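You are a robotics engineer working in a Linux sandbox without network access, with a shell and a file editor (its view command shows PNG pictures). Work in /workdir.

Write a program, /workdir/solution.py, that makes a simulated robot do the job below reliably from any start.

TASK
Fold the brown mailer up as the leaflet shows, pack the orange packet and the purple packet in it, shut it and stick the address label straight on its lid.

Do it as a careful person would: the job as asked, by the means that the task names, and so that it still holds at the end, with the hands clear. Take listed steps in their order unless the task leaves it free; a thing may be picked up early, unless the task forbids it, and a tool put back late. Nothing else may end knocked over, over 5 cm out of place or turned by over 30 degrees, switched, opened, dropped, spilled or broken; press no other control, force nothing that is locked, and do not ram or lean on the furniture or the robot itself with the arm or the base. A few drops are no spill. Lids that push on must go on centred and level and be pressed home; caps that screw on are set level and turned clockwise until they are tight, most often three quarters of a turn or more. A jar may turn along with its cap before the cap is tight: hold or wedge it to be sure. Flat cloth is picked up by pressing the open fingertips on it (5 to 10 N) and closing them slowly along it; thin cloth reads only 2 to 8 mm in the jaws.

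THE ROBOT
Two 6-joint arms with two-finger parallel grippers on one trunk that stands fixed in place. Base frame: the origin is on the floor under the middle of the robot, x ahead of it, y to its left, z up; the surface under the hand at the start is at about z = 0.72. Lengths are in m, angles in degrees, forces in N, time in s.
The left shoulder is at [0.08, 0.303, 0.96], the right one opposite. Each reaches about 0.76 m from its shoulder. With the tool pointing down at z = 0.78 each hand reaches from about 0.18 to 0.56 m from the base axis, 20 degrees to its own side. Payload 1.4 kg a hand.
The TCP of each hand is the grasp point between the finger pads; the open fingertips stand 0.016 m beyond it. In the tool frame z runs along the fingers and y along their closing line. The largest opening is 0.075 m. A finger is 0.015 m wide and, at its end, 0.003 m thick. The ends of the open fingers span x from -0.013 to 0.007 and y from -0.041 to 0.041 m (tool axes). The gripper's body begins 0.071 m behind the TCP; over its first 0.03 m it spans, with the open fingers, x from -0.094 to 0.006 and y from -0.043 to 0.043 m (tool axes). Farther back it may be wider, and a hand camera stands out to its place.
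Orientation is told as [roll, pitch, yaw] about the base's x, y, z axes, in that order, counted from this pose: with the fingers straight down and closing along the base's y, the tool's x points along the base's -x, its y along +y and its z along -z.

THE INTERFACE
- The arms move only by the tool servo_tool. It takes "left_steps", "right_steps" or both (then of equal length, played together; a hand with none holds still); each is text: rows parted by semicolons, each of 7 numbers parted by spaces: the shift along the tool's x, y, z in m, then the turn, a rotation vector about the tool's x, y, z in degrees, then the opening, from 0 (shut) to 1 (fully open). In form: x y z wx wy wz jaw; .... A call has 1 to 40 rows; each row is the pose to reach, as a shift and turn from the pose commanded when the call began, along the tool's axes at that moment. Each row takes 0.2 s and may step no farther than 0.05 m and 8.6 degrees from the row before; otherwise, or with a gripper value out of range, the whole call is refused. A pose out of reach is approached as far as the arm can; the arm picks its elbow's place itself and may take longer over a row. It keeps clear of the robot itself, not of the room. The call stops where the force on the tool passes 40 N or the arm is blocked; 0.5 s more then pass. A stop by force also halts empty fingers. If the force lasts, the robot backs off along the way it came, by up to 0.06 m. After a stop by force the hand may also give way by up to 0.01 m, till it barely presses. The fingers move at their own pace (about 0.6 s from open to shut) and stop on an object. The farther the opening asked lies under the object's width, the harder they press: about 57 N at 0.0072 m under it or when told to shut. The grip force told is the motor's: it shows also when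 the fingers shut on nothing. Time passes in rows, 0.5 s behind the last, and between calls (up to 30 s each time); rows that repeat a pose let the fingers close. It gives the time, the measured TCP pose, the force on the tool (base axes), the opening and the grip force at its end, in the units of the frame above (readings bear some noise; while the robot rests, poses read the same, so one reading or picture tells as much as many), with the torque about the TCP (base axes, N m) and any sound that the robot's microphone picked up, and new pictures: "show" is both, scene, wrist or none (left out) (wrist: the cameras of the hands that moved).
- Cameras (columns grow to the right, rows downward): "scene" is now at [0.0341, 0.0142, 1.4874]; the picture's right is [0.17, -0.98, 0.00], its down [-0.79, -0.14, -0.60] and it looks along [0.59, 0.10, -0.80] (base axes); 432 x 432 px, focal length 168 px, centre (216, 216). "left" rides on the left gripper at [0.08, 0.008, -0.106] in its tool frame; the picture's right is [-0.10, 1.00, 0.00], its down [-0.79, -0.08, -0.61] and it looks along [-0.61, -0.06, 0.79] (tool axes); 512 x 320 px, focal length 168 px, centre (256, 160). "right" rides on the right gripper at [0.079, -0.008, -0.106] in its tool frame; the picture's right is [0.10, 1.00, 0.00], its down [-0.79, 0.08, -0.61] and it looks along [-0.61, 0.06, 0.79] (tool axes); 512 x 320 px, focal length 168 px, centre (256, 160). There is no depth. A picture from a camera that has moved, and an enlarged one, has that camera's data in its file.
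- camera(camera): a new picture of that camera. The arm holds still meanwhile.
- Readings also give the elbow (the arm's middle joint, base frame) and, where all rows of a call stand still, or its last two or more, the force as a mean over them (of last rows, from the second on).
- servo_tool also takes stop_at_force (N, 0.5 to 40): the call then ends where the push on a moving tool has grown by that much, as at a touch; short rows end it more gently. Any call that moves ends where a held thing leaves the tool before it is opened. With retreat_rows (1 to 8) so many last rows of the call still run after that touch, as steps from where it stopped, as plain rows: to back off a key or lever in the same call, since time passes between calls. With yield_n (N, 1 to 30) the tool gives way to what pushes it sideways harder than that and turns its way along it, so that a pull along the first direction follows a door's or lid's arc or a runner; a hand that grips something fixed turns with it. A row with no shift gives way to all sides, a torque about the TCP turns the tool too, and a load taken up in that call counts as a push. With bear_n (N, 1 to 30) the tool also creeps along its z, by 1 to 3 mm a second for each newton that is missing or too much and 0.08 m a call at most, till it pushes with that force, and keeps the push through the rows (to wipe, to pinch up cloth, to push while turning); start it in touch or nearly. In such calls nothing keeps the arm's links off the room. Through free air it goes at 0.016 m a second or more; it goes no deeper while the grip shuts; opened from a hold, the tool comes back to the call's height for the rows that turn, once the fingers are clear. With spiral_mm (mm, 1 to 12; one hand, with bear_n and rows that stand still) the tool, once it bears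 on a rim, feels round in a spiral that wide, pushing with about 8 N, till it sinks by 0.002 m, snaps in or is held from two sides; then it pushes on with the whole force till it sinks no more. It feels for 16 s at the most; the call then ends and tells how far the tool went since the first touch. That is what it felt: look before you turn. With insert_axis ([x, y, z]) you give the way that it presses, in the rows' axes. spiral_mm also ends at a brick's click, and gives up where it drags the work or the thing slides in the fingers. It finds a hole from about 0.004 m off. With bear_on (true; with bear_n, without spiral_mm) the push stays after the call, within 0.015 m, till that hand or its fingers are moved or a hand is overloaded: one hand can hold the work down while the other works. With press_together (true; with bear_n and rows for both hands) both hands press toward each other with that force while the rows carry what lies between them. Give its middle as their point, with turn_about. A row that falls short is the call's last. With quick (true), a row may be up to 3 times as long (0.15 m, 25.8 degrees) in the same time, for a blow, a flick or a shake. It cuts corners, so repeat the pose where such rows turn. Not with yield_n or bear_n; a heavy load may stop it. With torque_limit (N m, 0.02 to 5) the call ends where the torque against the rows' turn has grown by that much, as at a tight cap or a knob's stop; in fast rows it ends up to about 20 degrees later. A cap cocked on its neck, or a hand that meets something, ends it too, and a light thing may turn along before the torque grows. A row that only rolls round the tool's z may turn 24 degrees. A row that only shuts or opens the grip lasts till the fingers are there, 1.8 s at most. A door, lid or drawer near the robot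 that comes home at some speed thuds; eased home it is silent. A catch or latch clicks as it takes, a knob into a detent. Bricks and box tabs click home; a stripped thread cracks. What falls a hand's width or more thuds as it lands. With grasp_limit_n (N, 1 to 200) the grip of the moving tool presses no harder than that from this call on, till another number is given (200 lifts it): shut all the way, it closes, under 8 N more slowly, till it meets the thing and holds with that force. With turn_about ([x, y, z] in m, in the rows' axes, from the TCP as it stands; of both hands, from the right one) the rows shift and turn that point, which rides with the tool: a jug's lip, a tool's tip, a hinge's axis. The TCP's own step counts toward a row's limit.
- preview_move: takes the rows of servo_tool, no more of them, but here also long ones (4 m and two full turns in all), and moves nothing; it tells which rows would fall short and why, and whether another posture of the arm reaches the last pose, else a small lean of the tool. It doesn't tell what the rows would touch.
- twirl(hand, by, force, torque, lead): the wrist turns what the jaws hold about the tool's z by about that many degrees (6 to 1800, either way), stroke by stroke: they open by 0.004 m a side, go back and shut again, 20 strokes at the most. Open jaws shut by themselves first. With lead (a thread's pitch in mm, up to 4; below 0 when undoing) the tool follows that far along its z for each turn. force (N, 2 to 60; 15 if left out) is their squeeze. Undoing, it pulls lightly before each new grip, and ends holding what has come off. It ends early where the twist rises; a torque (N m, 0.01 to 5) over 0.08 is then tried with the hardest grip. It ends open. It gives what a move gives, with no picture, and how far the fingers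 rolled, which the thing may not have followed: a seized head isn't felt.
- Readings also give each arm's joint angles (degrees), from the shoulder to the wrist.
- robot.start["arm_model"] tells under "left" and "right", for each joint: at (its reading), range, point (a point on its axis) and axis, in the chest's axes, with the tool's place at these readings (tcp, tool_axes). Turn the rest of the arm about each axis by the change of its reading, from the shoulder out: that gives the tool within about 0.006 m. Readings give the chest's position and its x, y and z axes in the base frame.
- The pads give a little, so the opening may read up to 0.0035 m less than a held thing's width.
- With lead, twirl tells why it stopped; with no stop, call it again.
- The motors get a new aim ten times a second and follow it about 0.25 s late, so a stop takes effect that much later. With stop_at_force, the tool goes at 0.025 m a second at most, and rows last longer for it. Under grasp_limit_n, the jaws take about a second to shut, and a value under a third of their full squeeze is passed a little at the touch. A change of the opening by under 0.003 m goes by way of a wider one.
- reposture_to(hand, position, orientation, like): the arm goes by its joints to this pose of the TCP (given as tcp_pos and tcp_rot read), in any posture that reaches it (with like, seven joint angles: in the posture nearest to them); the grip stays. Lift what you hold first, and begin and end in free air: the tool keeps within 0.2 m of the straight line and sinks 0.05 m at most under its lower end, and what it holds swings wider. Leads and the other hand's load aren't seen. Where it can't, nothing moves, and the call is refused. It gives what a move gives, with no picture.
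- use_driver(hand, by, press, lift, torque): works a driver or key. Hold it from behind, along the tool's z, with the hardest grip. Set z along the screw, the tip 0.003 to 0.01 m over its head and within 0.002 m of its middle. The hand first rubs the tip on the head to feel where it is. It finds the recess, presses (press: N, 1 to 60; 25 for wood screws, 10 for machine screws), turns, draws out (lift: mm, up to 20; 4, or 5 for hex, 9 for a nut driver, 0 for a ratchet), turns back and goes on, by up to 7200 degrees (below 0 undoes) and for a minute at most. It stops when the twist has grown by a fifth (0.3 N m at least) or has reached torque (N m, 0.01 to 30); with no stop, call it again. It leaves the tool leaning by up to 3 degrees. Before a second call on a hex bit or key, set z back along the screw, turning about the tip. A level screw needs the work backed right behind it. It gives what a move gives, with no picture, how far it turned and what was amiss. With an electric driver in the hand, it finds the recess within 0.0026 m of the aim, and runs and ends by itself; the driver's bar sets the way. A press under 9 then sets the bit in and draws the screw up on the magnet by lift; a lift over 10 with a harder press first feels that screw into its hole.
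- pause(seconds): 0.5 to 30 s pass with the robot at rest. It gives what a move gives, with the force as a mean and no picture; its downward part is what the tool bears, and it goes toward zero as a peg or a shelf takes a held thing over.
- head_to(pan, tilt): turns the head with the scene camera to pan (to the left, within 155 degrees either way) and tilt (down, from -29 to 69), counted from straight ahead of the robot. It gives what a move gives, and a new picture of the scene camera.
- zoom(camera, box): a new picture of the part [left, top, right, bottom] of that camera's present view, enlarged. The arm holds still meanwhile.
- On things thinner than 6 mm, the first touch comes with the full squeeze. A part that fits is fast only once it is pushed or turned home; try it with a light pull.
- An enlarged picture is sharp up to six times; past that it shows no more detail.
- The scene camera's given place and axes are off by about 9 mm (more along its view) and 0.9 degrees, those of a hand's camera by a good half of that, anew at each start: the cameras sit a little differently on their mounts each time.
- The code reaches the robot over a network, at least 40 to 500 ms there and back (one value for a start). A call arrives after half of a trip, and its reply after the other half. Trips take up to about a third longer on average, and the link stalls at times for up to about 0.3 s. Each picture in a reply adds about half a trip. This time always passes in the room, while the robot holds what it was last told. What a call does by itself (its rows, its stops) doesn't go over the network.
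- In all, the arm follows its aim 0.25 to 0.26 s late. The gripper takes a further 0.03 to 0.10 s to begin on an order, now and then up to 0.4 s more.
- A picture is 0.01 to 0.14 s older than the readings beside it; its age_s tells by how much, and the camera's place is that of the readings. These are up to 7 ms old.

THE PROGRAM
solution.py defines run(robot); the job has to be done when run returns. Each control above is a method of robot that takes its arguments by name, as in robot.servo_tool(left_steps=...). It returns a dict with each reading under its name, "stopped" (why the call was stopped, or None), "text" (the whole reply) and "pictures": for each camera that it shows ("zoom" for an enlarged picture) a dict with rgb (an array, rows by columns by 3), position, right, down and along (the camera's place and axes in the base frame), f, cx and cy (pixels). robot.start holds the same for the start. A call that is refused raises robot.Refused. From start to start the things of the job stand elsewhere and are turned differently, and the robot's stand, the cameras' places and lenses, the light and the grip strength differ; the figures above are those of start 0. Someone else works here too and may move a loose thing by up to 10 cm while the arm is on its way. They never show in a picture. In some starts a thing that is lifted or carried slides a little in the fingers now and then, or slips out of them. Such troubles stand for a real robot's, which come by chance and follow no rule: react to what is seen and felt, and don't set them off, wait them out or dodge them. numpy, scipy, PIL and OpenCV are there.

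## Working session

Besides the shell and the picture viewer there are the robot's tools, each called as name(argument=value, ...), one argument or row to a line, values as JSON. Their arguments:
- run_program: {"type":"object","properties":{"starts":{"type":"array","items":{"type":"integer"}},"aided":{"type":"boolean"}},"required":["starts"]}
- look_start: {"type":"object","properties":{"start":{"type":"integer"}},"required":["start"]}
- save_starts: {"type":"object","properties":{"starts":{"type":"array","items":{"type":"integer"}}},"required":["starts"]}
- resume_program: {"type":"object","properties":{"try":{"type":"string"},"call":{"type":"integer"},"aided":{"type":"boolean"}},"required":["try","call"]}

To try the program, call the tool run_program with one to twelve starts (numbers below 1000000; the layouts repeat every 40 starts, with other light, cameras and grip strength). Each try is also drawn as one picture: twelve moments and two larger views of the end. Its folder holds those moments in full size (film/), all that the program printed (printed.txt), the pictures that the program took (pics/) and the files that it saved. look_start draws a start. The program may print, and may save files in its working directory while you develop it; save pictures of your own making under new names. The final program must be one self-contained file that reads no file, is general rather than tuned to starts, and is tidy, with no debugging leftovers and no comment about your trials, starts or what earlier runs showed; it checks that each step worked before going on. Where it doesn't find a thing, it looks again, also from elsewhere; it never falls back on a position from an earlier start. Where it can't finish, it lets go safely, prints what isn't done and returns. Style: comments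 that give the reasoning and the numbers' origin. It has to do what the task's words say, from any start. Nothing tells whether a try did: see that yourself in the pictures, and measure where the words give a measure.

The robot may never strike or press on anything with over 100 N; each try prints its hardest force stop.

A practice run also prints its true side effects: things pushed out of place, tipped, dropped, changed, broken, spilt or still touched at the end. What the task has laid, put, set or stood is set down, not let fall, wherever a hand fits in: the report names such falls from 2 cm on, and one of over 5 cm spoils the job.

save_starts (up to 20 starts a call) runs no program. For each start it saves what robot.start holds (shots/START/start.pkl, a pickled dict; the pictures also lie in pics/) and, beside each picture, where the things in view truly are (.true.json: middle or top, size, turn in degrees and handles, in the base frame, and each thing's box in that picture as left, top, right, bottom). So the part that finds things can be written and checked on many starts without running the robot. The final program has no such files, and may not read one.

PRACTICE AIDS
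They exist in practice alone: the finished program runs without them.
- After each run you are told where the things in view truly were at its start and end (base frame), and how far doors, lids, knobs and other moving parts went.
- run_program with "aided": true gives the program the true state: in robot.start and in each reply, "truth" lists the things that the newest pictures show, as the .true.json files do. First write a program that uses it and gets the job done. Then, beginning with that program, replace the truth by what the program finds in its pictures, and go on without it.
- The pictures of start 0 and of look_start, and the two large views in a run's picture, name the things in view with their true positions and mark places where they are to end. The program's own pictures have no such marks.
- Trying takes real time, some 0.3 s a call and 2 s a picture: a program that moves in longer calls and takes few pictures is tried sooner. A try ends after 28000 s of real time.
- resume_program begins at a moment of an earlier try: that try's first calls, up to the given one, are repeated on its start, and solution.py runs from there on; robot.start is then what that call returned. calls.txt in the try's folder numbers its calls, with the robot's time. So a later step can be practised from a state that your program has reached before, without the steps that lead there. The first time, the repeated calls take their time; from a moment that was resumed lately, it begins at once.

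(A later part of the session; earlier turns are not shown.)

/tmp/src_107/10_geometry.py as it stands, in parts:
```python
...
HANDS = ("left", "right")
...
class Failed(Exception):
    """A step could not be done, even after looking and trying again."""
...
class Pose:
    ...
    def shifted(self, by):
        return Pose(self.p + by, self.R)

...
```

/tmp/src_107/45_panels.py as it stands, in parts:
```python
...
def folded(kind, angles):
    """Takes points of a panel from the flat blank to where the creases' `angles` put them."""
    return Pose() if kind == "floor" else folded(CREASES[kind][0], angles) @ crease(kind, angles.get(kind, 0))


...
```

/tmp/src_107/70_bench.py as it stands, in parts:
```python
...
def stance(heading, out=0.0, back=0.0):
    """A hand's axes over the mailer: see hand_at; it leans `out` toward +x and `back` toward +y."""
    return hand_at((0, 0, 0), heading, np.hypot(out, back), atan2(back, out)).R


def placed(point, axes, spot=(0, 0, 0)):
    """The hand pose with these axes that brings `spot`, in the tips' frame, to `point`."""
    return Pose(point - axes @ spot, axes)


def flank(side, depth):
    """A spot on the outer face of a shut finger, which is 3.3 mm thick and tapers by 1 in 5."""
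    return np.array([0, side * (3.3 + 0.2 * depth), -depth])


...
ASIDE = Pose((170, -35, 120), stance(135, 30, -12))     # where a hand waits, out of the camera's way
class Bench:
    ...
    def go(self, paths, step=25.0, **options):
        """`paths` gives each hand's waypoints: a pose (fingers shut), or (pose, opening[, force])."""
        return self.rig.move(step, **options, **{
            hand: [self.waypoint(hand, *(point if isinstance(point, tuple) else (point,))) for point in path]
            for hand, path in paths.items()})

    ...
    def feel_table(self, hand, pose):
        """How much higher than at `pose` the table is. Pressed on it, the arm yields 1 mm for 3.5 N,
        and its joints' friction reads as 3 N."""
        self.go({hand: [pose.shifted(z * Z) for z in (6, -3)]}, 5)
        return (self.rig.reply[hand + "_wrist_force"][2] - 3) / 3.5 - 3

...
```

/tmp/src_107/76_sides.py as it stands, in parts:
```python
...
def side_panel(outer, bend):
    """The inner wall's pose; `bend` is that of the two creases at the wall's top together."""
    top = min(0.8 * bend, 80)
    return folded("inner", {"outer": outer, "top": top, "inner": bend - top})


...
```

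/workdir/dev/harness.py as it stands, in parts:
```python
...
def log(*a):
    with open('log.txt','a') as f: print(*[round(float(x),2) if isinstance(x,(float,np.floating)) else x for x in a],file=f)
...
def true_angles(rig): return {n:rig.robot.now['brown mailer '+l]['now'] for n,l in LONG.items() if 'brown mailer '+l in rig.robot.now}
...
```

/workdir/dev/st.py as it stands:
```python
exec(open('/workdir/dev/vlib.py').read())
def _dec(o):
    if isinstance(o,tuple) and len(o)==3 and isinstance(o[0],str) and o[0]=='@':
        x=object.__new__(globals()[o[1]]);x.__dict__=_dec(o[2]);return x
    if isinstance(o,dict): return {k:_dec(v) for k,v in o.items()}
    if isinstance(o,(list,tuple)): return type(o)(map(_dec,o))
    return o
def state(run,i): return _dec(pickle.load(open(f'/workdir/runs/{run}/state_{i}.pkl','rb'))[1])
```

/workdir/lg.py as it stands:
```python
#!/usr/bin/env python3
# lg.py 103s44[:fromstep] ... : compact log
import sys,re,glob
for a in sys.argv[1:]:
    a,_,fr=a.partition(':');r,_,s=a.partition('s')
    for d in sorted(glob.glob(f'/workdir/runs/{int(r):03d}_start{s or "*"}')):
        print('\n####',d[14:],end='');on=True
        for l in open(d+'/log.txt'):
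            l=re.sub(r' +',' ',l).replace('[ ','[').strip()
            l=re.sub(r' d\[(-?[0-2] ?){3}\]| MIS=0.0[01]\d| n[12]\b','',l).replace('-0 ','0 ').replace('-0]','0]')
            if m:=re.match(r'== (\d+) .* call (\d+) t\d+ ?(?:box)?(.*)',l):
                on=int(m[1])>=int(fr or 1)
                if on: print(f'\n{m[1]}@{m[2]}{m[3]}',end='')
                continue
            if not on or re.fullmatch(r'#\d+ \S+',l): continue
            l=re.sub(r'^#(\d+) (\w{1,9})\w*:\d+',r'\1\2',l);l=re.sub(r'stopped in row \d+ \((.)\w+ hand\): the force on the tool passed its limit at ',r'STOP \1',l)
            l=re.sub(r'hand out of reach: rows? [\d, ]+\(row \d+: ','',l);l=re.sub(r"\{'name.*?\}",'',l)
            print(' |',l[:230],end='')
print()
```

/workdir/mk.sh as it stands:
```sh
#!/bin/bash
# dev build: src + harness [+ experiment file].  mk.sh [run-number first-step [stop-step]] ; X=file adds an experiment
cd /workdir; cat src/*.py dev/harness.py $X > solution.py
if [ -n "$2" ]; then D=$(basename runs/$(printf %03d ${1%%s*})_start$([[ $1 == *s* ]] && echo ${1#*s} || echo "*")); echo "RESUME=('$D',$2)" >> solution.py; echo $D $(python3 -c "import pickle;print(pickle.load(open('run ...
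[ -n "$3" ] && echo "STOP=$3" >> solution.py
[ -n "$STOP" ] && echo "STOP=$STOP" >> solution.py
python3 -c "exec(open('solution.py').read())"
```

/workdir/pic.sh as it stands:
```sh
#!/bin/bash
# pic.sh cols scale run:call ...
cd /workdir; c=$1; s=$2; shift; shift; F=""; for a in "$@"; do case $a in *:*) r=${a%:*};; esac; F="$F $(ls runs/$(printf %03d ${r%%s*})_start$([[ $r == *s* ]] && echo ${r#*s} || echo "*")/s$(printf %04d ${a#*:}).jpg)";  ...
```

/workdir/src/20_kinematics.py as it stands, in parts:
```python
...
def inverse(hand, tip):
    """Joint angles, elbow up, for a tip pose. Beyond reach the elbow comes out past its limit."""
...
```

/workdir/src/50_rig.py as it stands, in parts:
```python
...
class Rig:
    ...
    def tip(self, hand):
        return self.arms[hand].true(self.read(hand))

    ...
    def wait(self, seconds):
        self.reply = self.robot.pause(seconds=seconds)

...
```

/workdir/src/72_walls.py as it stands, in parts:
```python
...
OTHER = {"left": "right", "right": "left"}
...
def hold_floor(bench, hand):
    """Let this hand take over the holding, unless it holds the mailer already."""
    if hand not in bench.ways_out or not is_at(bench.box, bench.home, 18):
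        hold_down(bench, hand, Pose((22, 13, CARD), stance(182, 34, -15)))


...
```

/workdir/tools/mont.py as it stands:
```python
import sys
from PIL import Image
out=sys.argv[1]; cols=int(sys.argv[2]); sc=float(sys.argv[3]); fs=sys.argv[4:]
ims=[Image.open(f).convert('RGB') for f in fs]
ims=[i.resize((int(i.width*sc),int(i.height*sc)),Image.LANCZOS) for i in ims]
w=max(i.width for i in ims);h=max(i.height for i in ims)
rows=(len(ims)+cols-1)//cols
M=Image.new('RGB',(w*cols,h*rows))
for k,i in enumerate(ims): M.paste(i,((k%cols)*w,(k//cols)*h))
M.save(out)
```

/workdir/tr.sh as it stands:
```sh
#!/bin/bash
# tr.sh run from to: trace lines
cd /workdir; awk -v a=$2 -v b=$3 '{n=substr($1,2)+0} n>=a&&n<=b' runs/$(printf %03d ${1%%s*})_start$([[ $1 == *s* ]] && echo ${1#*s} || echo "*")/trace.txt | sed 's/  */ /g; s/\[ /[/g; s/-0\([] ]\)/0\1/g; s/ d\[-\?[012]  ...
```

```bash
cd /workdir && cat > dev/x_lift.py <<'E'
def before_steps(b):
    hand='left';hold_floor(b,'right')
    def on_edge(outer, bend, clear=0.0):
        axes = stance(90, np.interp(outer + bend, (0, 12, 50), (3, -3, -32)), -23)
        return placed(side_panel(outer, bend) @ (197.7 + clear, -10, 0), axes, flank(1, 0))
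    A=((1,4,7),(2, 8, 7), (4,14,7),(6, 20, 6.5), (8, 30, 7))
    for n in (1,2,3,4,1,2,3,4):
        b.go({hand: [on_edge(0, 0, 8).shifted(z * Z) for z in (30, 12)]})
        level = (b.feel_table(hand, on_edge(0, 0, 8)) - 0.5) * Z
        b.go({hand: [on_edge(0, 0, 8).shifted(level)]+ [(on_edge(0, 0, -2).shifted(level - dip * Z), 0, -7 * X) for dip in (0, 0, 2)]}, 6)
        x=b.tip(hand).p
        b.go({hand: [(on_edge(o, a).shifted(level), 0, -f * X) for o, a, f in A[:n]]}, 8)
        T=true_angles(b.rig);a=[T.get('left '+k) for k in('outer','top','inner')]
        e=folded('inner',dict(zip(('outer','top','inner'),a)))@(197.7,-10,0)
        log(n,'lv',level[2],x,'->',b.tip(hand)@flank(1,0),'edge',e,a,I_(b.box.R.T@b.rig.reply['left_wrist_force']))
        b.go({hand:[(on_edge(1,3),0,-2*X),on_edge(0,0,12).shifted(8*Z)]},12)
    raise Failed('x')
E
X=dev/x_lift.py ./mk.sh 111s44 8; sed -n 1,70p src/20_kinematics.py
```

```text
111_start44 264
# -------------------------------------------------------------- kinematics
# Link lengths are those of robot.start["arm_model"]. Hand poses are those of the
# fingertips, 16 mm beyond the TCP, since all folding is done with the tips.

TCP_TO_TIP = Pose((0, 0, 16))
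WRIST_TO_TIP = np.array([44.0, 0, 182.3])
TOOL_AT_ZERO = np.array([[0, 0, 1], [0, 1, 0], [-1, 0, 0.0]])
FINGERS_DOWN = np.diag([-1.0, 1, -1])
UPPER_ARM, FOREARM, FOREARM_RISE = 264.0, np.hypot(245, 60), atan2(60, 245)
JOINT_LOW = np.array([-140, -88, -63, -88, -88, -118])       # at -76 the elbow is straight and may flip
JOINT_HIGH = np.array([140, 118, 85, 88, 88, 118])
SIDE = {"left": 1, "right": -1}


def arm_base(hand):
    return np.array([60.0, 300 * SIDE[hand], 960])


def forward(hand, q):
    """Tip pose for six joint angles (counted alike for both arms)."""
    pitch = q[1] + q[2] + q[3]
    wrist = (20 * X + ry(q[1]) @ (0, 0, UPPER_ARM) + ry(q[1] + q[2]) @ (245, 0, 60)
             + ry(pitch) @ (74, 0, 0))
    R = rz(q[0]) @ ry(pitch) @ rz(q[4]) @ rx(q[5]) @ TOOL_AT_ZERO
    return Pose(arm_base(hand) + rz(q[0]) @ wrist + R @ WRIST_TO_TIP, R)


def inverse(hand, tip):
    """Joint angles, elbow up, for a tip pose. Beyond reach the elbow comes out past its limit."""
    wrist = tip.p - tip.R @ WRIST_TO_TIP - arm_base(hand)
    pan = atan2(wrist[1], wrist[0])
    M = rz(-pan) @ tip.R @ TOOL_AT_ZERO.T
    pitch = 90 + wrap(atan2(-M[2, 0], M[0, 0]) - 90)
    sway = np.degrees(np.arcsin(np.clip(M[1, 0], -1, 1)))
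    roll = atan2(-M[1, 2], M[1, 1])
    out, _, up = rz(-pan) @ wrist - 20 * X - ry(pitch) @ (74, 0, 0)
    bend = np.degrees(np.arccos(np.clip(
        (out ** 2 + up ** 2 - UPPER_ARM ** 2 - FOREARM ** 2) / (2 * UPPER_ARM * FOREARM), -1, 1)))
    shoulder = atan2(out, up) - atan2(FOREARM * sin(bend), UPPER_ARM + FOREARM * cos(bend))
    elbow = bend - 90 + FOREARM_RISE
    return np.array([pan, shoulder, elbow, pitch - shoulder - elbow, sway, roll])


def joint_room(hand, tip):
    """Degrees that the joint nearest its limit has left; negative when out of reach."""
    q = inverse(hand, tip)
    return min((q - JOINT_LOW).min(), (JOINT_HIGH - q).min())


JOINT_STIFFNESS = np.array([220, 220, 220, 15, 15, 10.0])      # N m per radian, measured by pushing


def levers(hand, q):
    """How far the tips move for each joint's turn, in mm per radian."""
    here = forward(hand, q).p
    return np.array([forward(hand, q + nudge).p - here for nudge in 0.01 * np.eye(6)]) / np.radians(0.01)


def give(hand, tip):
    """The matrix that takes a force on the tips to the way they yield, in mm per N."""
    arms = levers(hand, inverse(hand, tip))
    return arms.T / JOINT_STIFFNESS @ arms * MM


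def pushing(hand, tip, force):
    """The pose to command so that the soft joints leave the tips at `tip`, pushing with `force` N."""
    q = inverse(hand, tip)
    return forward(hand, q + np.degrees(levers(hand, q) @ force * MM / JOINT_STIFFNESS))
```

resume_program(
  try="111_start44",
  call=264,
  aided=true,
)

```text
start 44: the program ran to its end; ended at 577 s after 40 calls; force stops 0; side effects: ord mailer is still touched; picture: runs/112_start44/film.png
truly, at the start (base frame, m): brown mailer middle [0.482, 0.138, 0.721], turned 153.0 degrees; orange packet middle [0.371, 0.377, 0.728], turned -80.0 degrees; brown mailer inside top [0.48, 0.135, 0.723], turned 153.0 degrees; purple packet middle [0.54, 0.371, 0.728], turned 140.0 degrees; address label middle [0.551, -0.284, 0.795], turned -58.0 degrees; brown mailer right front ear middle [0.427, 0.255, 0.721], turned to -0.0 degrees (shut 90.0, open 0.0); brown mailer right lid wing middle [0.328, 0.039, 0.721], turned to 0.0 degrees (shut 90.0, open 0.0); brown mailer right wall top middle [0.356, 0.203, 0.721], turned to 0.0 degrees (shut 90.0, open 0.0); brown mailer right outer wall middle [0.384, 0.189, 0.721], turned to -0.0 degrees (shut 90.0, open 0.0); brown mailer right inner wall middle [0.329, 0.217, 0.721], turned to 0.0 degrees (shut 90.0, open 0.0); brown mailer tuck flap middle [0.375, -0.069, 0.721], turned to -0.0 degrees (shut 90.0, open 0.0); brown mailer front wall middle [0.519, 0.209, 0.721], turned to 0.0 degrees (shut 90.0, open 0.0); brown mailer lid middle [0.41, -0.003, 0.721], turned to -0.0 degrees (shut 90.0, open 0.0); brown mailer right back ear middle [0.355, 0.115, 0.721], turned to 0.0 degrees (shut 90.0, open 0.0); brown mailer back wall middle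 [0.445, 0.067, 0.721], turned to -0.0 degrees (shut 90.0, open 0.0); brown mailer left lid wing middle [0.491, -0.045, 0.721], turned to 0.0 degrees (shut 90.0, open 0.0)
truly, at the end (base frame, m): brown mailer middle [0.382, 0.047, 0.721], turned -87.0 degrees; orange packet middle [0.371, 0.377, 0.728], turned -80.0 degrees; brown mailer inside top [0.386, 0.047, 0.723], turned -87.0 degrees; purple packet middle [0.54, 0.371, 0.728], turned 140.0 degrees; address label middle [0.551, -0.284, 0.795], turned -58.0 degrees; brown mailer left inner wall middle [0.374, 0.219, 0.723], turned to 1.1 degrees (shut 90.0, open 0.0); brown mailer right back ear middle [0.425, -0.033, 0.753], turned to 84.5 degrees (shut 90.0, open 0.0); brown mailer back wall middle [0.443, 0.05, 0.748], turned to 71.8 degrees (shut 90.0, open 0.0); brown mailer right front ear middle [0.351, -0.035, 0.751], turned to 88.8 degrees (shut 90.0, open 0.0); brown mailer front wall middle [0.325, 0.044, 0.748], turned to 80.1 degrees (shut 90.0, open 0.0); brown mailer left wall top middle [0.375, 0.189, 0.722], turned to 1.0 degrees (shut 90.0, open 0.0); brown mailer right outer wall middle [0.387, -0.064, 0.722], turned to 0.1 degrees (shut 90.0, open 0.0); brown mailer left outer wall middle [0.376, 0.158, 0.722], turned to 0.4 degrees (shut 90.0, open 0.0); brown mailer right wall top middle [0.389, -0.095, 0.722], turned to -0.3 degrees (shut 90.0, open 0.0); brown mailer lid middle [0.467, 0.051, 0.822], turned to 0.4 degrees (shut 90.0, open 0.0); brown mailer left back ear middle [0.417, 0.131, 0.753], turned to 83.8 degrees (shut 90.0, open 0.0)
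truly, parts that move: brown mailer right front ear turns from 90 (shut) to 0 (open) degrees: -0 at the start, -27.9 to 150 on the way, 88.8 at the end; brown mailer right lid wing turns from 90 (shut) to 0 (open) degrees: 0 at the start, -0.1 to 0.5 on the way, 0.4 at the end; brown mailer right wall top turns from 90 (shut) to 0 (open) degrees: 0 at the start, -0.8 to 0.2 on the way, -0.3 at the end; brown mailer right outer wall turns from 90 (shut) to 0 (open) degrees: -0 at the start, -0.1 to 4.2 on the way, 0.1 at the end; brown mailer right inner wall turns from 90 (shut) to 0 (open) degrees: 0 at the start, 0 to 0.9 on the way, 0.3 at the end; brown mailer tuck flap turns from 90 (shut) to 0 (open) degrees: -0 at the start, -0 to 0.4 on the way, 0.3 at the end; brown mailer front wall turns from 90 (shut) to 0 (open) degrees: 0 at the start, 0 to 146.8 on the way, 80.1 at the end; brown mailer lid turns from 90 (shut) to 0 (open) degrees: -0 at the start, -0.1 to 11.2 on the way, 0.4 at the end
```

```bash
cd /workdir && cat runs/112_start44/log.txt | cut -c1-170
```

```text
1 lv 0.04 [197.6 -10.    0.7] -> [194.   -9.6   7.2] edge [197.6 -10.    5.4] [0.8, 2.0, 1.9] [-6  0 -2]
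2 lv -0.73 [201.1 -11.8  -0.6] -> [196.6 -11.4  10.4] edge [196.6 -10.   13.6] [1.0, 6.0, 5.9] [-6 -1 -2]
3 lv 0.9 [198.  -10.7   2.2] -> [190.7 -10.2  25.3] edge [194.3 -10.   25.4] [5.1, 8.2, 7.7] [-7  0 -3]
4 lv -0.87 [198.2 -10.4  -0.4] -> [188.6  -9.8  32.4] edge [191.5 -10.   34.2] [7.6, 10.5, 9.8] [-6 -3  0]
1 lv -0.73 [198.4 -10.   -0. ] -> [194.7  -9.8   6.6] edge [197.4 -10.    8. ] [0.8, 3.3, 3.3] [-8  0 -3]
2 lv -1.87 [201.2 -12.2  -0.5] -> [196.7 -11.5  10.5] edge [196.5 -10.   13.6] [0.4, 6.6, 6.6] [-8  0 -3]
3 lv -2.13 [198.4  -9.6  -0.3] -> [192.1  -8.8  20.9] edge [195.2 -10.   22.3] [4.3, 7.3, 6.9] [-7 -1 -2]
4 lv -0.53 [198.6  -8.6   0. ] -> [187.9  -7.9  33.6] edge [191.3 -10.   34.4] [7.3, 10.9, 10.3] [-7  0 -1]
EXC Failed('x') ["before_steps:raise Failed('x')"]
```

```bash
cd /workdir && cat > dev/x_lift.py <<'E'
def before_steps(b):
  for hand in HANDS:
    hold_floor(b,OTHER[hand])
    def on_edge(outer, bend, clear=0.0):
        axes = stance(90, np.interp(outer + bend, (0, 12, 50), lean), -23)
        return placed(side_panel(outer, bend) @ (197.7 + clear, -10, 0), axes, flank(1, 0))
    A=((2, 8, 7),(6, 20, 7), (8, 30, 7),(8,45,7),(8,58,5))
    for n,lean in ((3,(3,-3,-32)),(3,(3,3,-12)),(3,(3,6,0)))*2+((5,(3,3,-12)),):
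        b.go({hand: [on_edge(0, 0, 8).shifted(z * Z) for z in (50, 12)]})
        level = (b.feel_table(hand, on_edge(0, 0, 8)) - 0.5) * Z
        b.go({hand: [on_edge(0, 0, 8).shifted(level)]+ [(on_edge(0, 0, -2).shifted(level - dip * Z), 0, -7 * X) for dip in (0, 0, 2)]}, 6)
        x=b.tip(hand).p
        b.go({hand: [(on_edge(o, a).shifted(level), 0, -f * X) for o, a, f in A[:n]]}, 8)
        for k in range(2):
            T=true_angles(b.rig);a=[T.get(hand+' '+k) for k in('outer','top','inner')]
            e=folded('inner',dict(zip(('outer','top','inner'),a)))@(197.7,-10,0)
            log(*((n,lean,'lv',level[2],x) if not k else ('     ',)),'edge in tip',b.tip(hand).inverse()@e,a,I_(b.box.R.T@b.rig.reply[hand+'_wrist_force']))
            if not k: b.rig.wait(1.5)
        if n<5: b.go({hand:[(on_edge(1,3),0,-2*X),on_edge(0,0,12).shifted(8*Z)]},12)
    b.go({hand:[on_edge(8,58,15),ASIDE]})
  raise Failed('x')
E
X=dev/x_lift.py ./mk.sh 111s44 8
```

```text
111_start44 264
```

resume_program(
  try="111_start44",
  call=264,
  aided=true,
)

```text
start 44: the program ran to its end; ended at 694 s after 90 calls; force stops 0; side effects: ord mailer is still touched; picture: runs/113_start44/film.png
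truly, at the start (base frame, m): brown mailer middle [0.482, 0.138, 0.721], turned 153.0 degrees; orange packet middle [0.371, 0.377, 0.728], turned -80.0 degrees; brown mailer inside top [0.48, 0.135, 0.723], turned 153.0 degrees; purple packet middle [0.54, 0.371, 0.728], turned 140.0 degrees; address label middle [0.551, -0.284, 0.795], turned -58.0 degrees; brown mailer right front ear middle [0.427, 0.255, 0.721], turned to -0.0 degrees (shut 90.0, open 0.0); brown mailer right lid wing middle [0.328, 0.039, 0.721], turned to 0.0 degrees (shut 90.0, open 0.0); brown mailer right wall top middle [0.356, 0.203, 0.721], turned to 0.0 degrees (shut 90.0, open 0.0); brown mailer right outer wall middle [0.384, 0.189, 0.721], turned to -0.0 degrees (shut 90.0, open 0.0); brown mailer right inner wall middle [0.329, 0.217, 0.721], turned to 0.0 degrees (shut 90.0, open 0.0); brown mailer tuck flap middle [0.375, -0.069, 0.721], turned to -0.0 degrees (shut 90.0, open 0.0); brown mailer front wall middle [0.519, 0.209, 0.721], turned to 0.0 degrees (shut 90.0, open 0.0); brown mailer lid middle [0.41, -0.003, 0.721], turned to -0.0 degrees (shut 90.0, open 0.0); brown mailer right back ear middle [0.355, 0.115, 0.721], turned to 0.0 degrees (shut 90.0, open 0.0); brown mailer back wall middle [0.445, 0.067, 0.721], turned to -0.0 degrees (shut 90.0, open 0.0); brown mailer left lid wing middle [0.491, -0.045, 0.721], turned to 0.0 degrees (shut 90.0, open 0.0)
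truly, at the end (base frame, m): brown mailer middle [0.386, 0.045, 0.721], turned -88.0 degrees; orange packet middle [0.371, 0.377, 0.728], turned -80.0 degrees; brown mailer inside top [0.39, 0.045, 0.723], turned -88.0 degrees; purple packet middle [0.54, 0.371, 0.728], turned 140.0 degrees; address label middle [0.551, -0.284, 0.795], turned -58.0 degrees; brown mailer left back ear middle [0.422, 0.129, 0.753], turned to 83.7 degrees (shut 90.0, open 0.0); brown mailer left front ear middle [0.348, 0.123, 0.751], turned to 92.0 degrees (shut 90.0, open 0.0); brown mailer back wall middle [0.447, 0.048, 0.748], turned to 71.9 degrees (shut 90.0, open 0.0); brown mailer front wall middle [0.329, 0.043, 0.748], turned to 80.1 degrees (shut 90.0, open 0.0); brown mailer left outer wall middle [0.381, 0.156, 0.722], turned to 0.1 degrees (shut 90.0, open 0.0); brown mailer left wall top middle [0.38, 0.187, 0.722], turned to 2.6 degrees (shut 90.0, open 0.0); brown mailer right inner wall middle [0.393, -0.121, 0.745], turned to 5.4 degrees (shut 90.0, open 0.0); brown mailer lid middle [0.471, 0.049, 0.822], turned to 0.3 degrees (shut 90.0, open 0.0); brown mailer right back ear middle [0.429, -0.035, 0.753], turned to 84.4 degrees (shut 90.0, open 0.0); brown mailer right front ear middle [0.355, -0.037, 0.751], turned to 88.7 degrees (shut 90.0, open 0.0); brown mailer left lid wing middle [0.467, 0.141, 0.823], turned to 1.1 degrees (shut 90.0, open 0.0)
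truly, parts that move: brown mailer right front ear turns from 90 (shut) to 0 (open) degrees: -0 at the start, -0 to 88.9 on the way, 88.7 at the end; brown mailer right lid wing turns from 90 (shut) to 0 (open) degrees: 0 at the start, 0 to 0.4 on the way, 0.4 at the end; brown mailer right wall top turns from 90 (shut) to 0 (open) degrees: 0 at the start, -0.4 to 49.2 on the way, 24 at the end; brown mailer right outer wall turns from 90 (shut) to 0 (open) degrees: -0 at the start, -0.1 to 20.1 on the way, 20.1 at the end; brown mailer right inner wall turns from 90 (shut) to 0 (open) degrees: 0 at the start, -0.3 to 17.7 on the way, 5.4 at the end; brown mailer tuck flap turns from 90 (shut) to 0 (open) degrees: -0 at the start, -0 to 0.2 on the way, 0.2 at the end; brown mailer front wall turns from 90 (shut) to 0 (open) degrees: 0 at the start, 0 to 80.1 on the way, 80.1 at the end; brown mailer lid turns from 90 (shut) to 0 (open) degrees: -0 at the start, -0 to 0.4 on the way, 0.3 at the end
```

```bash
cd /workdir && cat runs/113_start44/log.txt | cut -c1-170
```

```text
3 (3, -3, -32) lv 0.13 [197.3  -9.    0.8] edge in tip [ 28.8 -19.4  43. ] [0.3, -0.3, -0.1] [-3 -3  2]
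      edge in tip [ 29.  -19.4  43. ] [0.3, -0.3, -0.1] [-2 -2  1]
3 (3, 3, -12) lv -1.19 [198.   -9.7  -0.2] edge in tip [ 21.4 -22.4  41.1] [0.7, -0.4, -1.0] [ 0  1 -2]
      edge in tip [ 21.5 -25.8  40.7] [0.7, -0.4, -1.0] [-1  1 -2]
3 (3, 6, 0) lv 1.64 [180.1  -8.2   5.6] edge in tip [ 21.1 -36.7  40.2] [0.7, -0.4, -1.0] [ 0  1 -4]
      edge in tip [ 22.  -36.8  40.3] [0.7, -0.4, -1.0] [ 0  1 -2]
3 (3, -3, -32) lv -0.1 [198.2  -9.2   0.4] edge in tip [ 27.7 -19.   43.1] [0.2, 0.1, -0.4] [-3 -2  1]
      edge in tip [ 27.7 -19.1  43.1] [0.2, 0.1, -0.4] [-1 -3  1]
3 (3, 3, -12) lv -0.99 [198.2  -9.4   0.8] edge in tip [ 23.7 -30.3  39.3] [0.0, 0.3, -0.2] [-1 -1 -2]
      edge in tip [ 24.4 -29.9  39.4] [0.0, 0.3, -0.2] [-2  0 -1]
3 (3, 6, 0) lv -0.76 [198.8 -11.4   0.2] edge in tip [ 18.8 -35.3  37.7] [0.0, 0.5, 0.1] [ 0  0 -4]
      edge in tip [ 19.  -35.5  37.7] [0.0, 0.5, 0.1] [-1  1 -2]
5 (3, 3, -12) lv -1.59 [198.7 -10.9  -0.6] edge in tip [ 30.  -39.3  59.3] [0.0, 2.5, -1.6] [ 1  2 -4]
      edge in tip [ 30.2 -39.8  59.3] [0.0, 2.5, -1.6] [-1 -1 -3]
#309 has_moved:4 d[1 0 0]
#312 hold_down:17 mv[2 2 -0] d[1 0 0]
3 (3, -3, -32) lv 0.5 [197.3  -9.6   0.9] edge in tip [ 27.4 -23.4  44.6] [0.4, -0.4, -0.3] [ 4 -3  1]
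      edge in tip [ 27.6 -23.7  44.7] [0.4, -0.4, -0.3] [ 2 -3  2]
3 (3, 3, -12) lv 1.19 [197.4  -8.2   1. ] edge in tip [ 25.4 -36.4  40.2] [0.3, -0.2, -0.0] [ 1 -1 -1]
      edge in tip [ 26.4 -36.5  40. ] [0.3, -0.2, -0.0] [ 0  0 -2]
3 (3, 6, 0) lv -1.21 [198.   -9.6  -0.2] edge in tip [ 21.6 -33.3  33.8] [0.0, 2.7, 0.4] [-2  5 -3]
      edge in tip [ 22.6 -37.   33.3] [0.0, 2.7, 0.4] [-1  3 -2]
3 (3, -3, -32) lv -0.01 [198.4  -9.6  -0.1] edge in tip [ 0.4  0.8 -1.8] [1.9, 32.4, 17.2] [ 8 -5  3]
      edge in tip [ 0.4  0.8 -1.8] [1.7, 32.9, 17.2] [ 7 -5  3]
3 (3, 3, -12) lv -0.41 [201.5 -10.   -0.1] edge in tip [-2.5  5.7 -9.8] [2.0, 43.6, 17.7] [ 5 -5  1]
      edge in tip [-2.3  5.7 -9.9] [2.2, 43.7, 17.7] [ 3 -3  0]
3 (3, 6, 0) lv -1.36 [200.9  -9.2  -0.2] edge in tip [ -4.8   6.9 -17.2] [10.5, 40.9, 14.7] [ 0  0 -2]
      edge in tip [ -4.8   6.9 -17.2] [10.6, 41.0, 14.7] [ 1  0 -3]
5 (3, 3, -12) lv 0.24 [199.8  -8.9   0.5] edge in tip [ -2.    6.9 -16.3] [20.1, 49.1, 16.5] [ 4 -4  2]
      edge in tip [ -2.    6.8 -16.2] [20.1, 49.2, 16.5] [ 4 -3  1]
EXC Failed('x') ["before_steps:raise Failed('x')"]
```

```bash
cd /workdir && cat > dev/x_lift.py <<'E'
def before_steps(b):
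  for hand in HANDS:
    hold_floor(b,OTHER[hand])
    def on_edge(outer, bend, clear=0.0):
        axes = stance(90, np.interp(outer + bend, (0, 12, 50), lean), -23)
        return placed(side_panel(outer, bend) @ (197.7 + clear, -10, 0), axes, flank(1, 0))
    def rep(*t):
        T=true_angles(b.rig);a=[T.get(hand+' '+k) for k in('outer','top','inner')]
        e=folded('inner',dict(zip(('outer','top','inner'),a)))@(197.7,-10,0)
        log(*t,'edge in tip',b.tip(hand).inverse()@e,a,I_(b.box.R.T@b.rig.reply[hand+'_wrist_force']));return sum(a)
    for k,lean in enumerate(((3,-3,-32),(3,3,-12),(3,3,-12))):
        b.go({hand: [on_edge(0, 0, 8).shifted(z * Z) for z in (50, 12)]})
        level = (b.feel_table(hand, on_edge(0, 0, 8)) - 0.5) * Z
        b.go({hand: [on_edge(0, 0, 8).shifted(level)]+ [(on_edge(0, 0, -2).shifted(level - dip * Z), 0, -7 * X) for dip in (0, 0, 2)]}, 6)
        rep(lean,level[2])
        for A in (((2,8),(6,20)),((7,23),),((7,26),),((8,30),),((8,35),),((8,40),)):
            b.go({hand: [(on_edge(o, a).shifted(level), 0, -7 * X) for o, a in A]}, 8)
            s=rep('  ',A[-1])
            if s<10: break
        b.go({hand:[on_edge(8,58,15)]})
        if s>10: break
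    b.go({hand:[ASIDE]})
  raise Failed('x')
E
X=dev/x_lift.py ./mk.sh 111s44 8
```

```text
111_start44 264
```

resume_program(
  try="111_start44",
  call=264,
  aided=true,
)

```text
start 44: the program ran to its end; ended at 581 s after 41 calls; force stops 0; side effects: ord mailer is still touched; picture: runs/114_start44/film.png
truly, at the start (base frame, m): brown mailer middle [0.482, 0.138, 0.721], turned 153.0 degrees; orange packet middle [0.371, 0.377, 0.728], turned -80.0 degrees; brown mailer inside top [0.48, 0.135, 0.723], turned 153.0 degrees; purple packet middle [0.54, 0.371, 0.728], turned 140.0 degrees; address label middle [0.551, -0.284, 0.795], turned -58.0 degrees; brown mailer right front ear middle [0.427, 0.255, 0.721], turned to -0.0 degrees (shut 90.0, open 0.0); brown mailer right lid wing middle [0.328, 0.039, 0.721], turned to 0.0 degrees (shut 90.0, open 0.0); brown mailer right wall top middle [0.356, 0.203, 0.721], turned to 0.0 degrees (shut 90.0, open 0.0); brown mailer right outer wall middle [0.384, 0.189, 0.721], turned to -0.0 degrees (shut 90.0, open 0.0); brown mailer right inner wall middle [0.329, 0.217, 0.721], turned to 0.0 degrees (shut 90.0, open 0.0); brown mailer tuck flap middle [0.375, -0.069, 0.721], turned to -0.0 degrees (shut 90.0, open 0.0); brown mailer front wall middle [0.519, 0.209, 0.721], turned to 0.0 degrees (shut 90.0, open 0.0); brown mailer lid middle [0.41, -0.003, 0.721], turned to -0.0 degrees (shut 90.0, open 0.0); brown mailer right back ear middle [0.355, 0.115, 0.721], turned to 0.0 degrees (shut 90.0, open 0.0); brown mailer back wall middle [0.445, 0.067, 0.721], turned to -0.0 degrees (shut 90.0, open 0.0); brown mailer left lid wing middle [0.491, -0.045, 0.721], turned to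 0.0 degrees (shut 90.0, open 0.0)
truly, at the end (base frame, m): brown mailer middle [0.383, 0.045, 0.721], turned -88.0 degrees; orange packet middle [0.371, 0.377, 0.728], turned -80.0 degrees; brown mailer inside top [0.387, 0.046, 0.723], turned -88.0 degrees; purple packet middle [0.54, 0.371, 0.728], turned 140.0 degrees; address label middle [0.551, -0.284, 0.795], turned -58.0 degrees; brown mailer left back ear middle [0.418, 0.129, 0.753], turned to 83.8 degrees (shut 90.0, open 0.0); brown mailer back wall middle [0.444, 0.048, 0.748], turned to 71.8 degrees (shut 90.0, open 0.0); brown mailer left front ear middle [0.345, 0.123, 0.751], turned to 92.1 degrees (shut 90.0, open 0.0); brown mailer front wall middle [0.326, 0.043, 0.748], turned to 80.1 degrees (shut 90.0, open 0.0); brown mailer left outer wall middle [0.378, 0.156, 0.722], turned to 0.1 degrees (shut 90.0, open 0.0); brown mailer left wall top middle [0.377, 0.187, 0.722], turned to 13.4 degrees (shut 90.0, open 0.0); brown mailer lid middle [0.468, 0.049, 0.822], turned to 0.4 degrees (shut 90.0, open 0.0); brown mailer right back ear middle [0.425, -0.035, 0.753], turned to 84.5 degrees (shut 90.0, open 0.0); brown mailer right front ear middle [0.352, -0.036, 0.751], turned to 88.8 degrees (shut 90.0, open 0.0); brown mailer left lid wing middle [0.464, 0.141, 0.823], turned to 1.2 degrees (shut 90.0, open 0.0); brown mailer left inner wall middle [0.376, 0.216, 0.729], turned to -0.7 degrees (shut 90.0, open 0.0)
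truly, parts that move: brown mailer right front ear turns from 90 (shut) to 0 (open) degrees: -0 at the start, -0 to 88.9 on the way, 88.8 at the end; brown mailer right lid wing turns from 90 (shut) to 0 (open) degrees: 0 at the start, 0 to 0.4 on the way, 0.4 at the end; brown mailer right wall top turns from 90 (shut) to 0 (open) degrees: 0 at the start, -0.7 to 14.4 on the way, -0.3 at the end; brown mailer right outer wall turns from 90 (shut) to 0 (open) degrees: -0 at the start, -0 to 7.2 on the way, 0.3 at the end; brown mailer right inner wall turns from 90 (shut) to 0 (open) degrees: 0 at the start, -0.7 to 13.8 on the way, -0.2 at the end; brown mailer tuck flap turns from 90 (shut) to 0 (open) degrees: -0 at the start, -0 to 0.3 on the way, 0.3 at the end; brown mailer front wall turns from 90 (shut) to 0 (open) degrees: 0 at the start, 0 to 80.1 on the way, 80.1 at the end; brown mailer lid turns from 90 (shut) to 0 (open) degrees: -0 at the start, -0 to 0.4 on the way, 0.4 at the end
```

```bash
cd /workdir && cat runs/114_start44/log.txt | cut -c1-170
```

```text
(3, -3, -32) -0.1 edge in tip [ 1.7 -0.5  0.5] [0.0, -0.1, 0.1] [-9 -5 11]
   (6, 20) edge in tip [ 18.5 -21.6  26. ] [0.5, 1.2, 1.2] [ 0  0 -3]
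(3, 3, -12) -0.93 edge in tip [-1.5  0.9 -2.1] [0.0, 1.2, 1.2] [-6 -1  6]
   (6, 20) edge in tip [-0.6  0.3 -1.6] [5.9, 11.7, 11.1] [-6 -1 -1]
   (7, 23) edge in tip [-0.2  0.  -1.5] [6.8, 13.7, 13.1] [-5  0 -2]
   (7, 26) edge in tip [-0.4  0.2 -1.6] [8.0, 14.4, 13.7] [-6  0 -2]
   (8, 30) edge in tip [-0.2  0.1 -1.4] [8.2, 18.7, 14.5] [-7 -1 -1]
   (8, 35) edge in tip [-0.2  0.  -1.6] [6.0, 29.1, 14.6] [-5 -2 -1]
   (8, 40) edge in tip [-0.2  0.6 -1.5] [5.0, 37.9, 14.6] [-4 -2  0]
#283 has_moved:4 d[1 0 0] Lo=4/0
#286 hold_down:17 d[1 0 0] Lfe=78/92 Lt=0/13
(3, -3, -32) -0.01 edge in tip [ 1.2 -0.1  0.2] [0.0, -0.0, -0.0] [ 8 -6  6]
   (6, 20) edge in tip [ 1.6 -0.9  0.3] [5.5, 11.5, 11.0] [ 9 -4  3]
   (7, 23) edge in tip [ 1.8 -0.7  0.6] [6.8, 13.1, 12.5] [ 9 -4  3]
   (7, 26) edge in tip [ 1.8 -0.9  0.6] [7.2, 14.4, 13.8] [ 9 -4  3]
   (8, 30) edge in tip [ 28.8 -18.3  43. ] [0.9, -0.7, -0.7] [ 4 -3  2]
(3, 3, -12) 1.16 edge in tip [ 2.1 -0.1  0.3] [0.3, -0.4, -0.2] [6 0 9]
   (6, 20) edge in tip [ 21.5 -30.   27.3] [0.1, -0.1, 0.0] [ 2 -3 -1]
(3, 3, -12) -0.3 edge in tip [2.1 0.2 0.2] [0.0, -0.1, 0.0] [ 8 -3 10]
   (6, 20) edge in tip [ 20.5 -27.4  26.1] [0.3, -0.3, -0.2] [ 2 -2 -1]
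EXC Failed('x') ["before_steps:raise Failed('x')"]
```

```bash
cd /workdir && for d in runs/111_start* runs/110_start*; do echo $d; grep -h "stopped in" $d/log.txt | grep -v "left the tool" | cut -c1-150; done; grep -v "left the tool" runs/111_start61/stops.txt | head -3; ./tr.sh 111s73 414 422
```

```text
runs/111_start44
runs/111_start48
   ! 235 carry_side_up:23 stopped in row 1 (right hand): the force on the tool passed its limit at 40 N 
   ! 278 carry_side_up:23 stopped in row 1 (left hand): the force on the tool passed its limit at 40 N 
   ! 438 take_label:19 stopped in row 4 (right hand): the force on the tool passed its limit at 40 N 
runs/111_start57
   ! 188 hold_down:12 stopped in row 10 (right hand): the force on the tool passed its limit at 43 N 
   ! 189 hold_down:12 stopped in row 1 (right hand): the force on the tool passed its limit at 49 N 
runs/111_start61
   ! 210 feel_table:3 stopped in row 4 (left hand): the force on the tool passed its limit at 40 N 
runs/111_start66
   ! 584 drag:17 stopped in row 2 (left hand): the force on the tool passed its limit at 40 N 
runs/111_start73
   ! 420 feel_table:3 stopped in row 4 (left hand): the force on the tool passed its limit at 40 N 
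   ! 447 feel_table:3 stopped in row 4 (left hand): the force on the tool passed its limit at 40 N 
runs/110_start44
runs/110_start73
stopped in row 4 (left hand): the force on the tool passed its limit at 40 N (the readings are from after the stop); the commanded pose is now the measured one
#414 turn_ear:19 d[2 -4 1] Lfe=157 |l [50 -35 14] e[1 6 -1] F[1 -2 2] H28
#416 turn_ear:21 d[2 -4 1] Lfe=94 |l [112 -23 84] e[-1 1 -1] F[-2 -2 -3] H27
#417 turn_ears:8 d[2 -4 0] |l [168 -35 119] e[-2 0 -1] F[-1 1 -3] H27
#419 lift_inner_wall:7 |l [207 -10 13] e[-2 0 1] F[2 0 3] H27
#421 lift_inner_wall:9 d[-15 -6 -1] |l [208 -11 -1] e[-1 -1 2] F[-2 -7 17] H25
#422 lift_inner_wall:10 d[-15 -6 -1] |l [185 -11 1] e[6 -1 0] F[1 0 3] H25
```

```bash
cd /workdir && cat dev/dry.py dev/handmodel.py | cut -c1-220; cat src/65_things.py; ./lg.py 111s61:8 | cut -c1-150 | head -8
```

```text
exec(open('/workdir/dev/st.py').read());exec(open('/workdir/dev/handmodel.py').read())
def caller():
    f=sys._getframe(2)
    while f.f_code.co_name in ('go','move','play','send','follow','settle','<listcomp>','<dictcomp>','let_go','hold_down','press_over','drag','feel_edge'): f=f.f_back
    return f.f_code.co_name
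NEAR=np.array([(-94,43,-100),(-94,-43,-100),(100,0,-148),(-44,43,-205),(-44,-43,-205)],float)
class DryRig(Rig):
    def __init__(s):
        s.arms={h:Arm(h) for h in HANDS};s.clicks=0;s.rec={};s.gaps=False
        for h,a in s.arms.items(): a.command=hand_at((240,455*SIDE[h],950),10*SIDE[h]);a.as_read=a.true=lambda p:p
        s.at={h:a.command for h,a in s.arms.items()}
    def tip(s,h): return s.arms[h].command
    def width(s,h): return 3
    def wait(s,t): pass
    def get_in_step(s,h): pass
    def play(s,rows,o):
        c=caller()
        if c=='roll_over': s.clicks+=1
        for row in rows:
            for h,(p,w) in row.items(): s.arms[h].command,s.arms[h].opening=p,w
            for h,(p,w) in row.items():
                q=inverse(h,p);r=np.minimum(q-JOINT_LOW,JOINT_HIGH-q);r[2]=min(r[2],q[2]-JOINT_LOW[2]-1)
                e=s.rec.setdefault(c,[(99,),999,999]);e[0]=min(e[0],(r.min(),h[0]+str(r.argmin())));e[1]=min(e[1],(p@NEAR)[:,0].min())
            if s.gaps: e[2]=min(e[2],gap(*[arm_parts(h,s.arms[h].command,s.arms[h].opening) for h in HANDS])[0])
def pushing(h,tip,f): return tip
def press_over(bench,hand,on_wall,side,most): bench.go({hand:[on_wall(most)]})
def _look(b,hand='right',bent=None,camera=None):
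    b.angles|={panel_name(k,hand):a for k,a in (bent or {}).items()};return b.side(hand)
Bench.look=_look
def dry(x,y,yaw,gaps=False,**ang):
    b=Bench(DryRig());b.box=b.home=on_table(x,y,yaw);b.rig.gaps=gaps;b.angles|=ang;b.go({h:[ASIDE] for h in HANDS});b.rig.rec={};return b
def report(b,room=6,body=135,g=15):
    return ' '.join(f'{c}:'+(f'{e[0][1]}={e[0][0]:.0f}' if e[0][0]<room else '')+(f' B{e[1]:.0f}' if e[1]<body else '')+(f' G{e[2]:.0f}' if e[2]<g else '') for c,e in b.rig.rec.items() if e[0][0]<room or e[1]<body or e[2
# offline: point clouds of the hand for clearance checks
from scipy.spatial import cKDTree
def _box(lo,hi,s=11):
    g=np.stack(np.meshgrid(*[np.linspace(a,b,max(2,int((b-a)/s)+1)) for a,b in zip(lo,hi)]),-1).reshape(-1,3)
    return g[((g==lo)|(g==hi)).any(1)]
def _cyl(a,b,r):
    a=np.array(a,float);b=np.array(b,float);d=unit(b-a);u=unit(np.cross(d,(.3,.5,.81)));v=np.cross(d,u)
    return np.array([a+(b-a)*t+r*(u*cos(k)+v*sin(k)) for t in np.linspace(0,1,int(np.linalg.norm(b-a)/16)+2) for k in range(0,360,30)]+[a,b])
import functools
@functools.cache
def finger_pts(op):
    P=[]
    for z in np.linspace(0,-80,21):
        x1=np.interp(-z,[0,80],[6,8]);x0=np.interp(-z,[0,42,66,80],[-6,-50,-92,-92]);y0=op/2-z*.05;y1=op/2+np.interp(-z,[0,26,60,80],[3.3,8.6,25,30])
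        for x in np.linspace(x0,x1,int((x1-x0)/12)+2):
            for y in(y0,y1,-y0,-y1):P.append((x,y,z))
    return np.array(P)
BODY=np.vstack([_box((-94,-43,-100),(6,43,-83)),_cyl((-44,0,-100),(-44,0,-205),30),_box((-94,-15,-122),(-70,15,-100))])
CAM=np.vstack([_box((74,-18,-148),(102,18,-120)),_cyl((-14,0,-137),(80,0,-137),5)])
def arm_parts(h,T,op=0):
    q=inverse(h,T);b=arm_base(h);R=rz(q[0]);e=b+R@(20*X+ry(q[1])@(0,0,264));Rf=R@ry(q[1]+q[2]);w=e+Rf@(245,0,60);Rw=R@ry(q[1]+q[2]+q[3])
    return dict(finger=T@finger_pts(op),body=T@BODY,cam=T@CAM,fore=_cyl(e+Rf@(40,0,55),w,32),w4=Pose(w,Rw)@_cyl((0,-35,0),(0,35,0),30),w5=Pose(w,Rw)@_cyl((74,0,30),(74,0,88),30))
def gap(A,B):
    a,b=np.vstack(list(A.values())),np.vstack(list(B.values()));d,j=cKDTree(a).query(b,distance_upper_bound=70);i=d.argmin()
    if not np.isfinite(d[i]): return (70,)
    nm=lambda P,i:list(P)[np.searchsorted(np.cumsum([len(v) for v in P.values()]),i,'right')]
    return d[i],nm(A,j[i]),nm(B,i)
# ------------------------------------------------------ what is on the table

PACKET = np.array([92.0, 48, 16])
PACKET_SHAPE, LABEL_SHAPE = rectangle(-46, 46, -24, 24), rectangle(-30, 30, -35, 35)
PACKET_TINTS = {"orange": np.array([0.53, 0.88]), "purple": np.array([0.28, -0.55])}
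FEEDER_HEIGHT = 75.0


def coloured(picture, colour, full=0.45):
    """1 from the share `full` of the packet's tint on; print and glare can pale it that much."""
    tint = PACKET_TINTS[colour]
    return np.clip(picture.tint @ tint / (tint @ tint) / full, 0, 1)


def white(picture):
    """Near 1 for the brightest colourless things in view."""
    blue = picture.smooth[..., 2]
    plain = (np.linalg.norm(picture.tint, axis=-1) < 0.14) | (blue > 235)
    return plain * np.clip(3 * blue / np.percentile(blue, 99.5) - 1.4, 0, 1)


def find(rig, what, likeness, outline, heights, near, side):
    """The pose of a flat oblong thing: from near where it was last seen, or else from a look over
    each half of the table, then with the hands out of the way, and last through the hands' cameras.
    The thing itself stands out by 0.9 or more; parts of the leaflet do by up to 0.65."""
    for index, view in enumerate(("near", side, -side, "clear", side, -side, *HANDS)):
        if view == "clear":
            rig.park(*HANDS)
        elif view != "near":
            picture = rig.hand_picture(view) if view in HANDS else rig.close_up((WORK_MIDDLE[0], 260 * view, TABLE_Z), 400)
            near, _ = match_outline(picture, likeness(picture), outline, heights, WORK_MIDDLE, WORK_REACH, 4, range(0, 180, 12))
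        if near is not None:
            if view not in HANDS:
                picture = rig.close_up(near @ (0, 0, heights[-1]), 140)
            pose, contrast = match_outline(picture, likeness(picture), outline, heights, near.p, (15, 15), 0.7,
                                           near.yaw + np.arange(-15, 16))
            if contrast > (0.8 if index < 3 else 0.72):
                return pose
    raise Failed(f"the {what} is not to be seen")


def find_packet(rig, colour, near=None):
    return find(rig, colour + " packet", lambda picture: coloured(picture, colour), PACKET_SHAPE, (0, PACKET[2]), near, 1)


def find_label(rig, near=None):
    """The label on its feeder, which gives it out toward the robot."""
    label = find(rig, "label", white, LABEL_SHAPE, (FEEDER_HEIGHT,), near, -1)
    return on_table(*label.p[:2], wrap(label.yaw + 90, 180) - 90)


class Table:
    """A map of the table in cells of 5 mm; rows follow y and columns x."""

    CELL = 5
    x, y = np.meshgrid(np.arange(60, 900, CELL), np.arange(-620, 620, CELL))

    def __init__(self, picture, loose):
        """`loose` holds the outlines of the job's own things; all else that is not mat has to stay as it is."""
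        mat = picture.from_above(picture.card, on_table(0, 0, 0), self.x[0], self.y[:, 0]) < -0.3
        mat = cv2.morphologyEx(mat.astype(np.uint8), cv2.MORPH_OPEN, np.ones((3, 3)))
        rows = mat.any(1) & (abs(self.y[:, 0]) < 380)
        self.edge = np.percentile(self.x[0, mat[rows].argmax(1)], 25) - self.CELL / 2
        taken = (mat == 0) & (self.x > self.edge + 10) & (self.area(loose, 20) == 0)
        taken = cv2.morphologyEx(taken.astype(np.float32), cv2.MORPH_OPEN, np.ones((3, 3)))
        self.taken = np.maximum(taken, self.x < 140)        # the robot's stand

    def area(self, outlines, margin=0, origin=None, shape=None):
        origin = (self.x[0, 0], self.y[0, 0]) if origin is None else origin
        cells = np.zeros(shape or self.x.shape, np.float32)
        for outline in outlines:
            cv2.fillPoly(cells, [np.rint((outline - origin) / self.CELL).astype(np.int32)], 1)
        return cv2.dilate(cells, cv2.getStructuringElement(cv2.MORPH_ELLIPSE, (2 * margin // self.CELL + 1,) * 2))

    def overlap(self, cells, outlines, margin=0):
        """For each place of the outlines' origin, how many square mm of `cells` they cover."""
        kernel = self.area(outlines, margin, np.full(2, -70 * self.CELL), (141, 141))
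        return cv2.filter2D(cells.astype(np.float32), -1, kernel, borderType=cv2.BORDER_REPLICATE) * self.CELL ** 2

    def distance(self, point):
        return np.hypot(self.x - point[0], self.y - point[1])

    def cheapest(self, cost):
        return np.array([self.x.flat[cost.argmin()], self.y.flat[cost.argmin()], TABLE_Z])

    def card_on_mat(self, picture):
        """picture.card without the table's wooden rim and whatever else looks like card beside the mat."""
        pixels = np.moveaxis(np.indices(picture.card.shape)[::-1], 0, -1)
        cells = (picture.on_level(pixels, TABLE_Z)[..., :2] - (self.x[0, 0], self.y[0, 0])) / self.CELL
        beside = np.maximum(cv2.dilate(self.taken, np.ones((3, 3))), self.x < self.edge + 7)
        return np.where(sample(beside, cells) > 0.5, np.minimum(picture.card, 0), picture.card)


def outline_at(pose, outline):
    return outline @ pose.R[:2, :2].T + pose.p[:2]



#### 111_start61
8@188 [389 66] -89 | ! 210 feel_table:3 STOP l40 N | 223raise_sid mv[3 5 0] Lo=38 Lt=28 Li=25/34
9@223 [394 64] -89 | 230right_wal F=89. B=88. | 240roll_side Lo=19 Lt=37 Li=59. | 267roll_side Li=62. | EXC Failed("the left wall's tabs do not take")
```

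```bash
cd /workdir && ./tr.sh 111s57 184 204; ./pic.sh 3 0.8 111s57:194 $(ls runs/111_start57/s02*.jpg | sed 's/.*s0//; s/.jpg//' | head -1) && ls runs/111_start57/film | head -20
```

```text
#184 break_back_crease:13 d[1 -18 1] tilt48 F=70 B=48 Ro=4 |l [51 -3 105] e[4 -6 -1] F[1 -6 -1] w2.3 H27
#185 break_back_crease:14 d[1 -6 1] tilt28 F=77 B=28 |l [51 -32 79] e[1 1 0] F[-2 6 -2] w2.3 H28
#186 break_back_crease:15 d[1 -6 0] tilt28 Ro=1 |r [169 -34 119] e[-1 1 -1] F[-3 3 0]
#187 break_back_crease:16 F=87 B=22 |l [50 -55 31] e[0 -1 0] F[0 4 3] w2.3
#189 break_back_crease:18 |r [161 6 24] e[0 0 0] F[0 -4 6] w59.7
#191 break_back_crease:18 |r [163 12 21] e[0 0 0] F[-2 -2 7] w59.7
#192 break_back_crease:19 |l [172 -34 121] e[2 1 1] F[0 -5 -1] H10
#195 swing_back_wall:1 |l [86 210 37] e[-1 -1 -1] F[-1 5 -1] H10
#197 swing_back_wall:3 tilt3 |l [88 -50 75] e[0 -2 -1] F[0 5 -1] H9
#199 swing_back_wall:6 tilt3 |l [158 110 138] e[1 1 -2] F[0 4 -1] H9
#201 swing_back_wall:1 d[-1 4 -1] tilt4 |l [89 211 23] e[1 -3 -2] F[-2 6 -3] H10
#203 swing_back_wall:3 d[-3 8 -2] |l [89 -50 76] e[1 -2 0] F[0 3 -1] H8
00_0s.png
01_24s.png
02_44s.png
03_63s.png
04_86s.png
05_112s.png
06_140s.png
07_177s.png
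08_224s.png
09_270s.png
10_334s.png
11_428s.png
```

```bash
cd /workdir && python3 tools/mont.py /tmp/m.png 2 0.8 runs/111_start57/s0194.jpg runs/111_start57/film/11_428s.png
```

```text
(no output)
```

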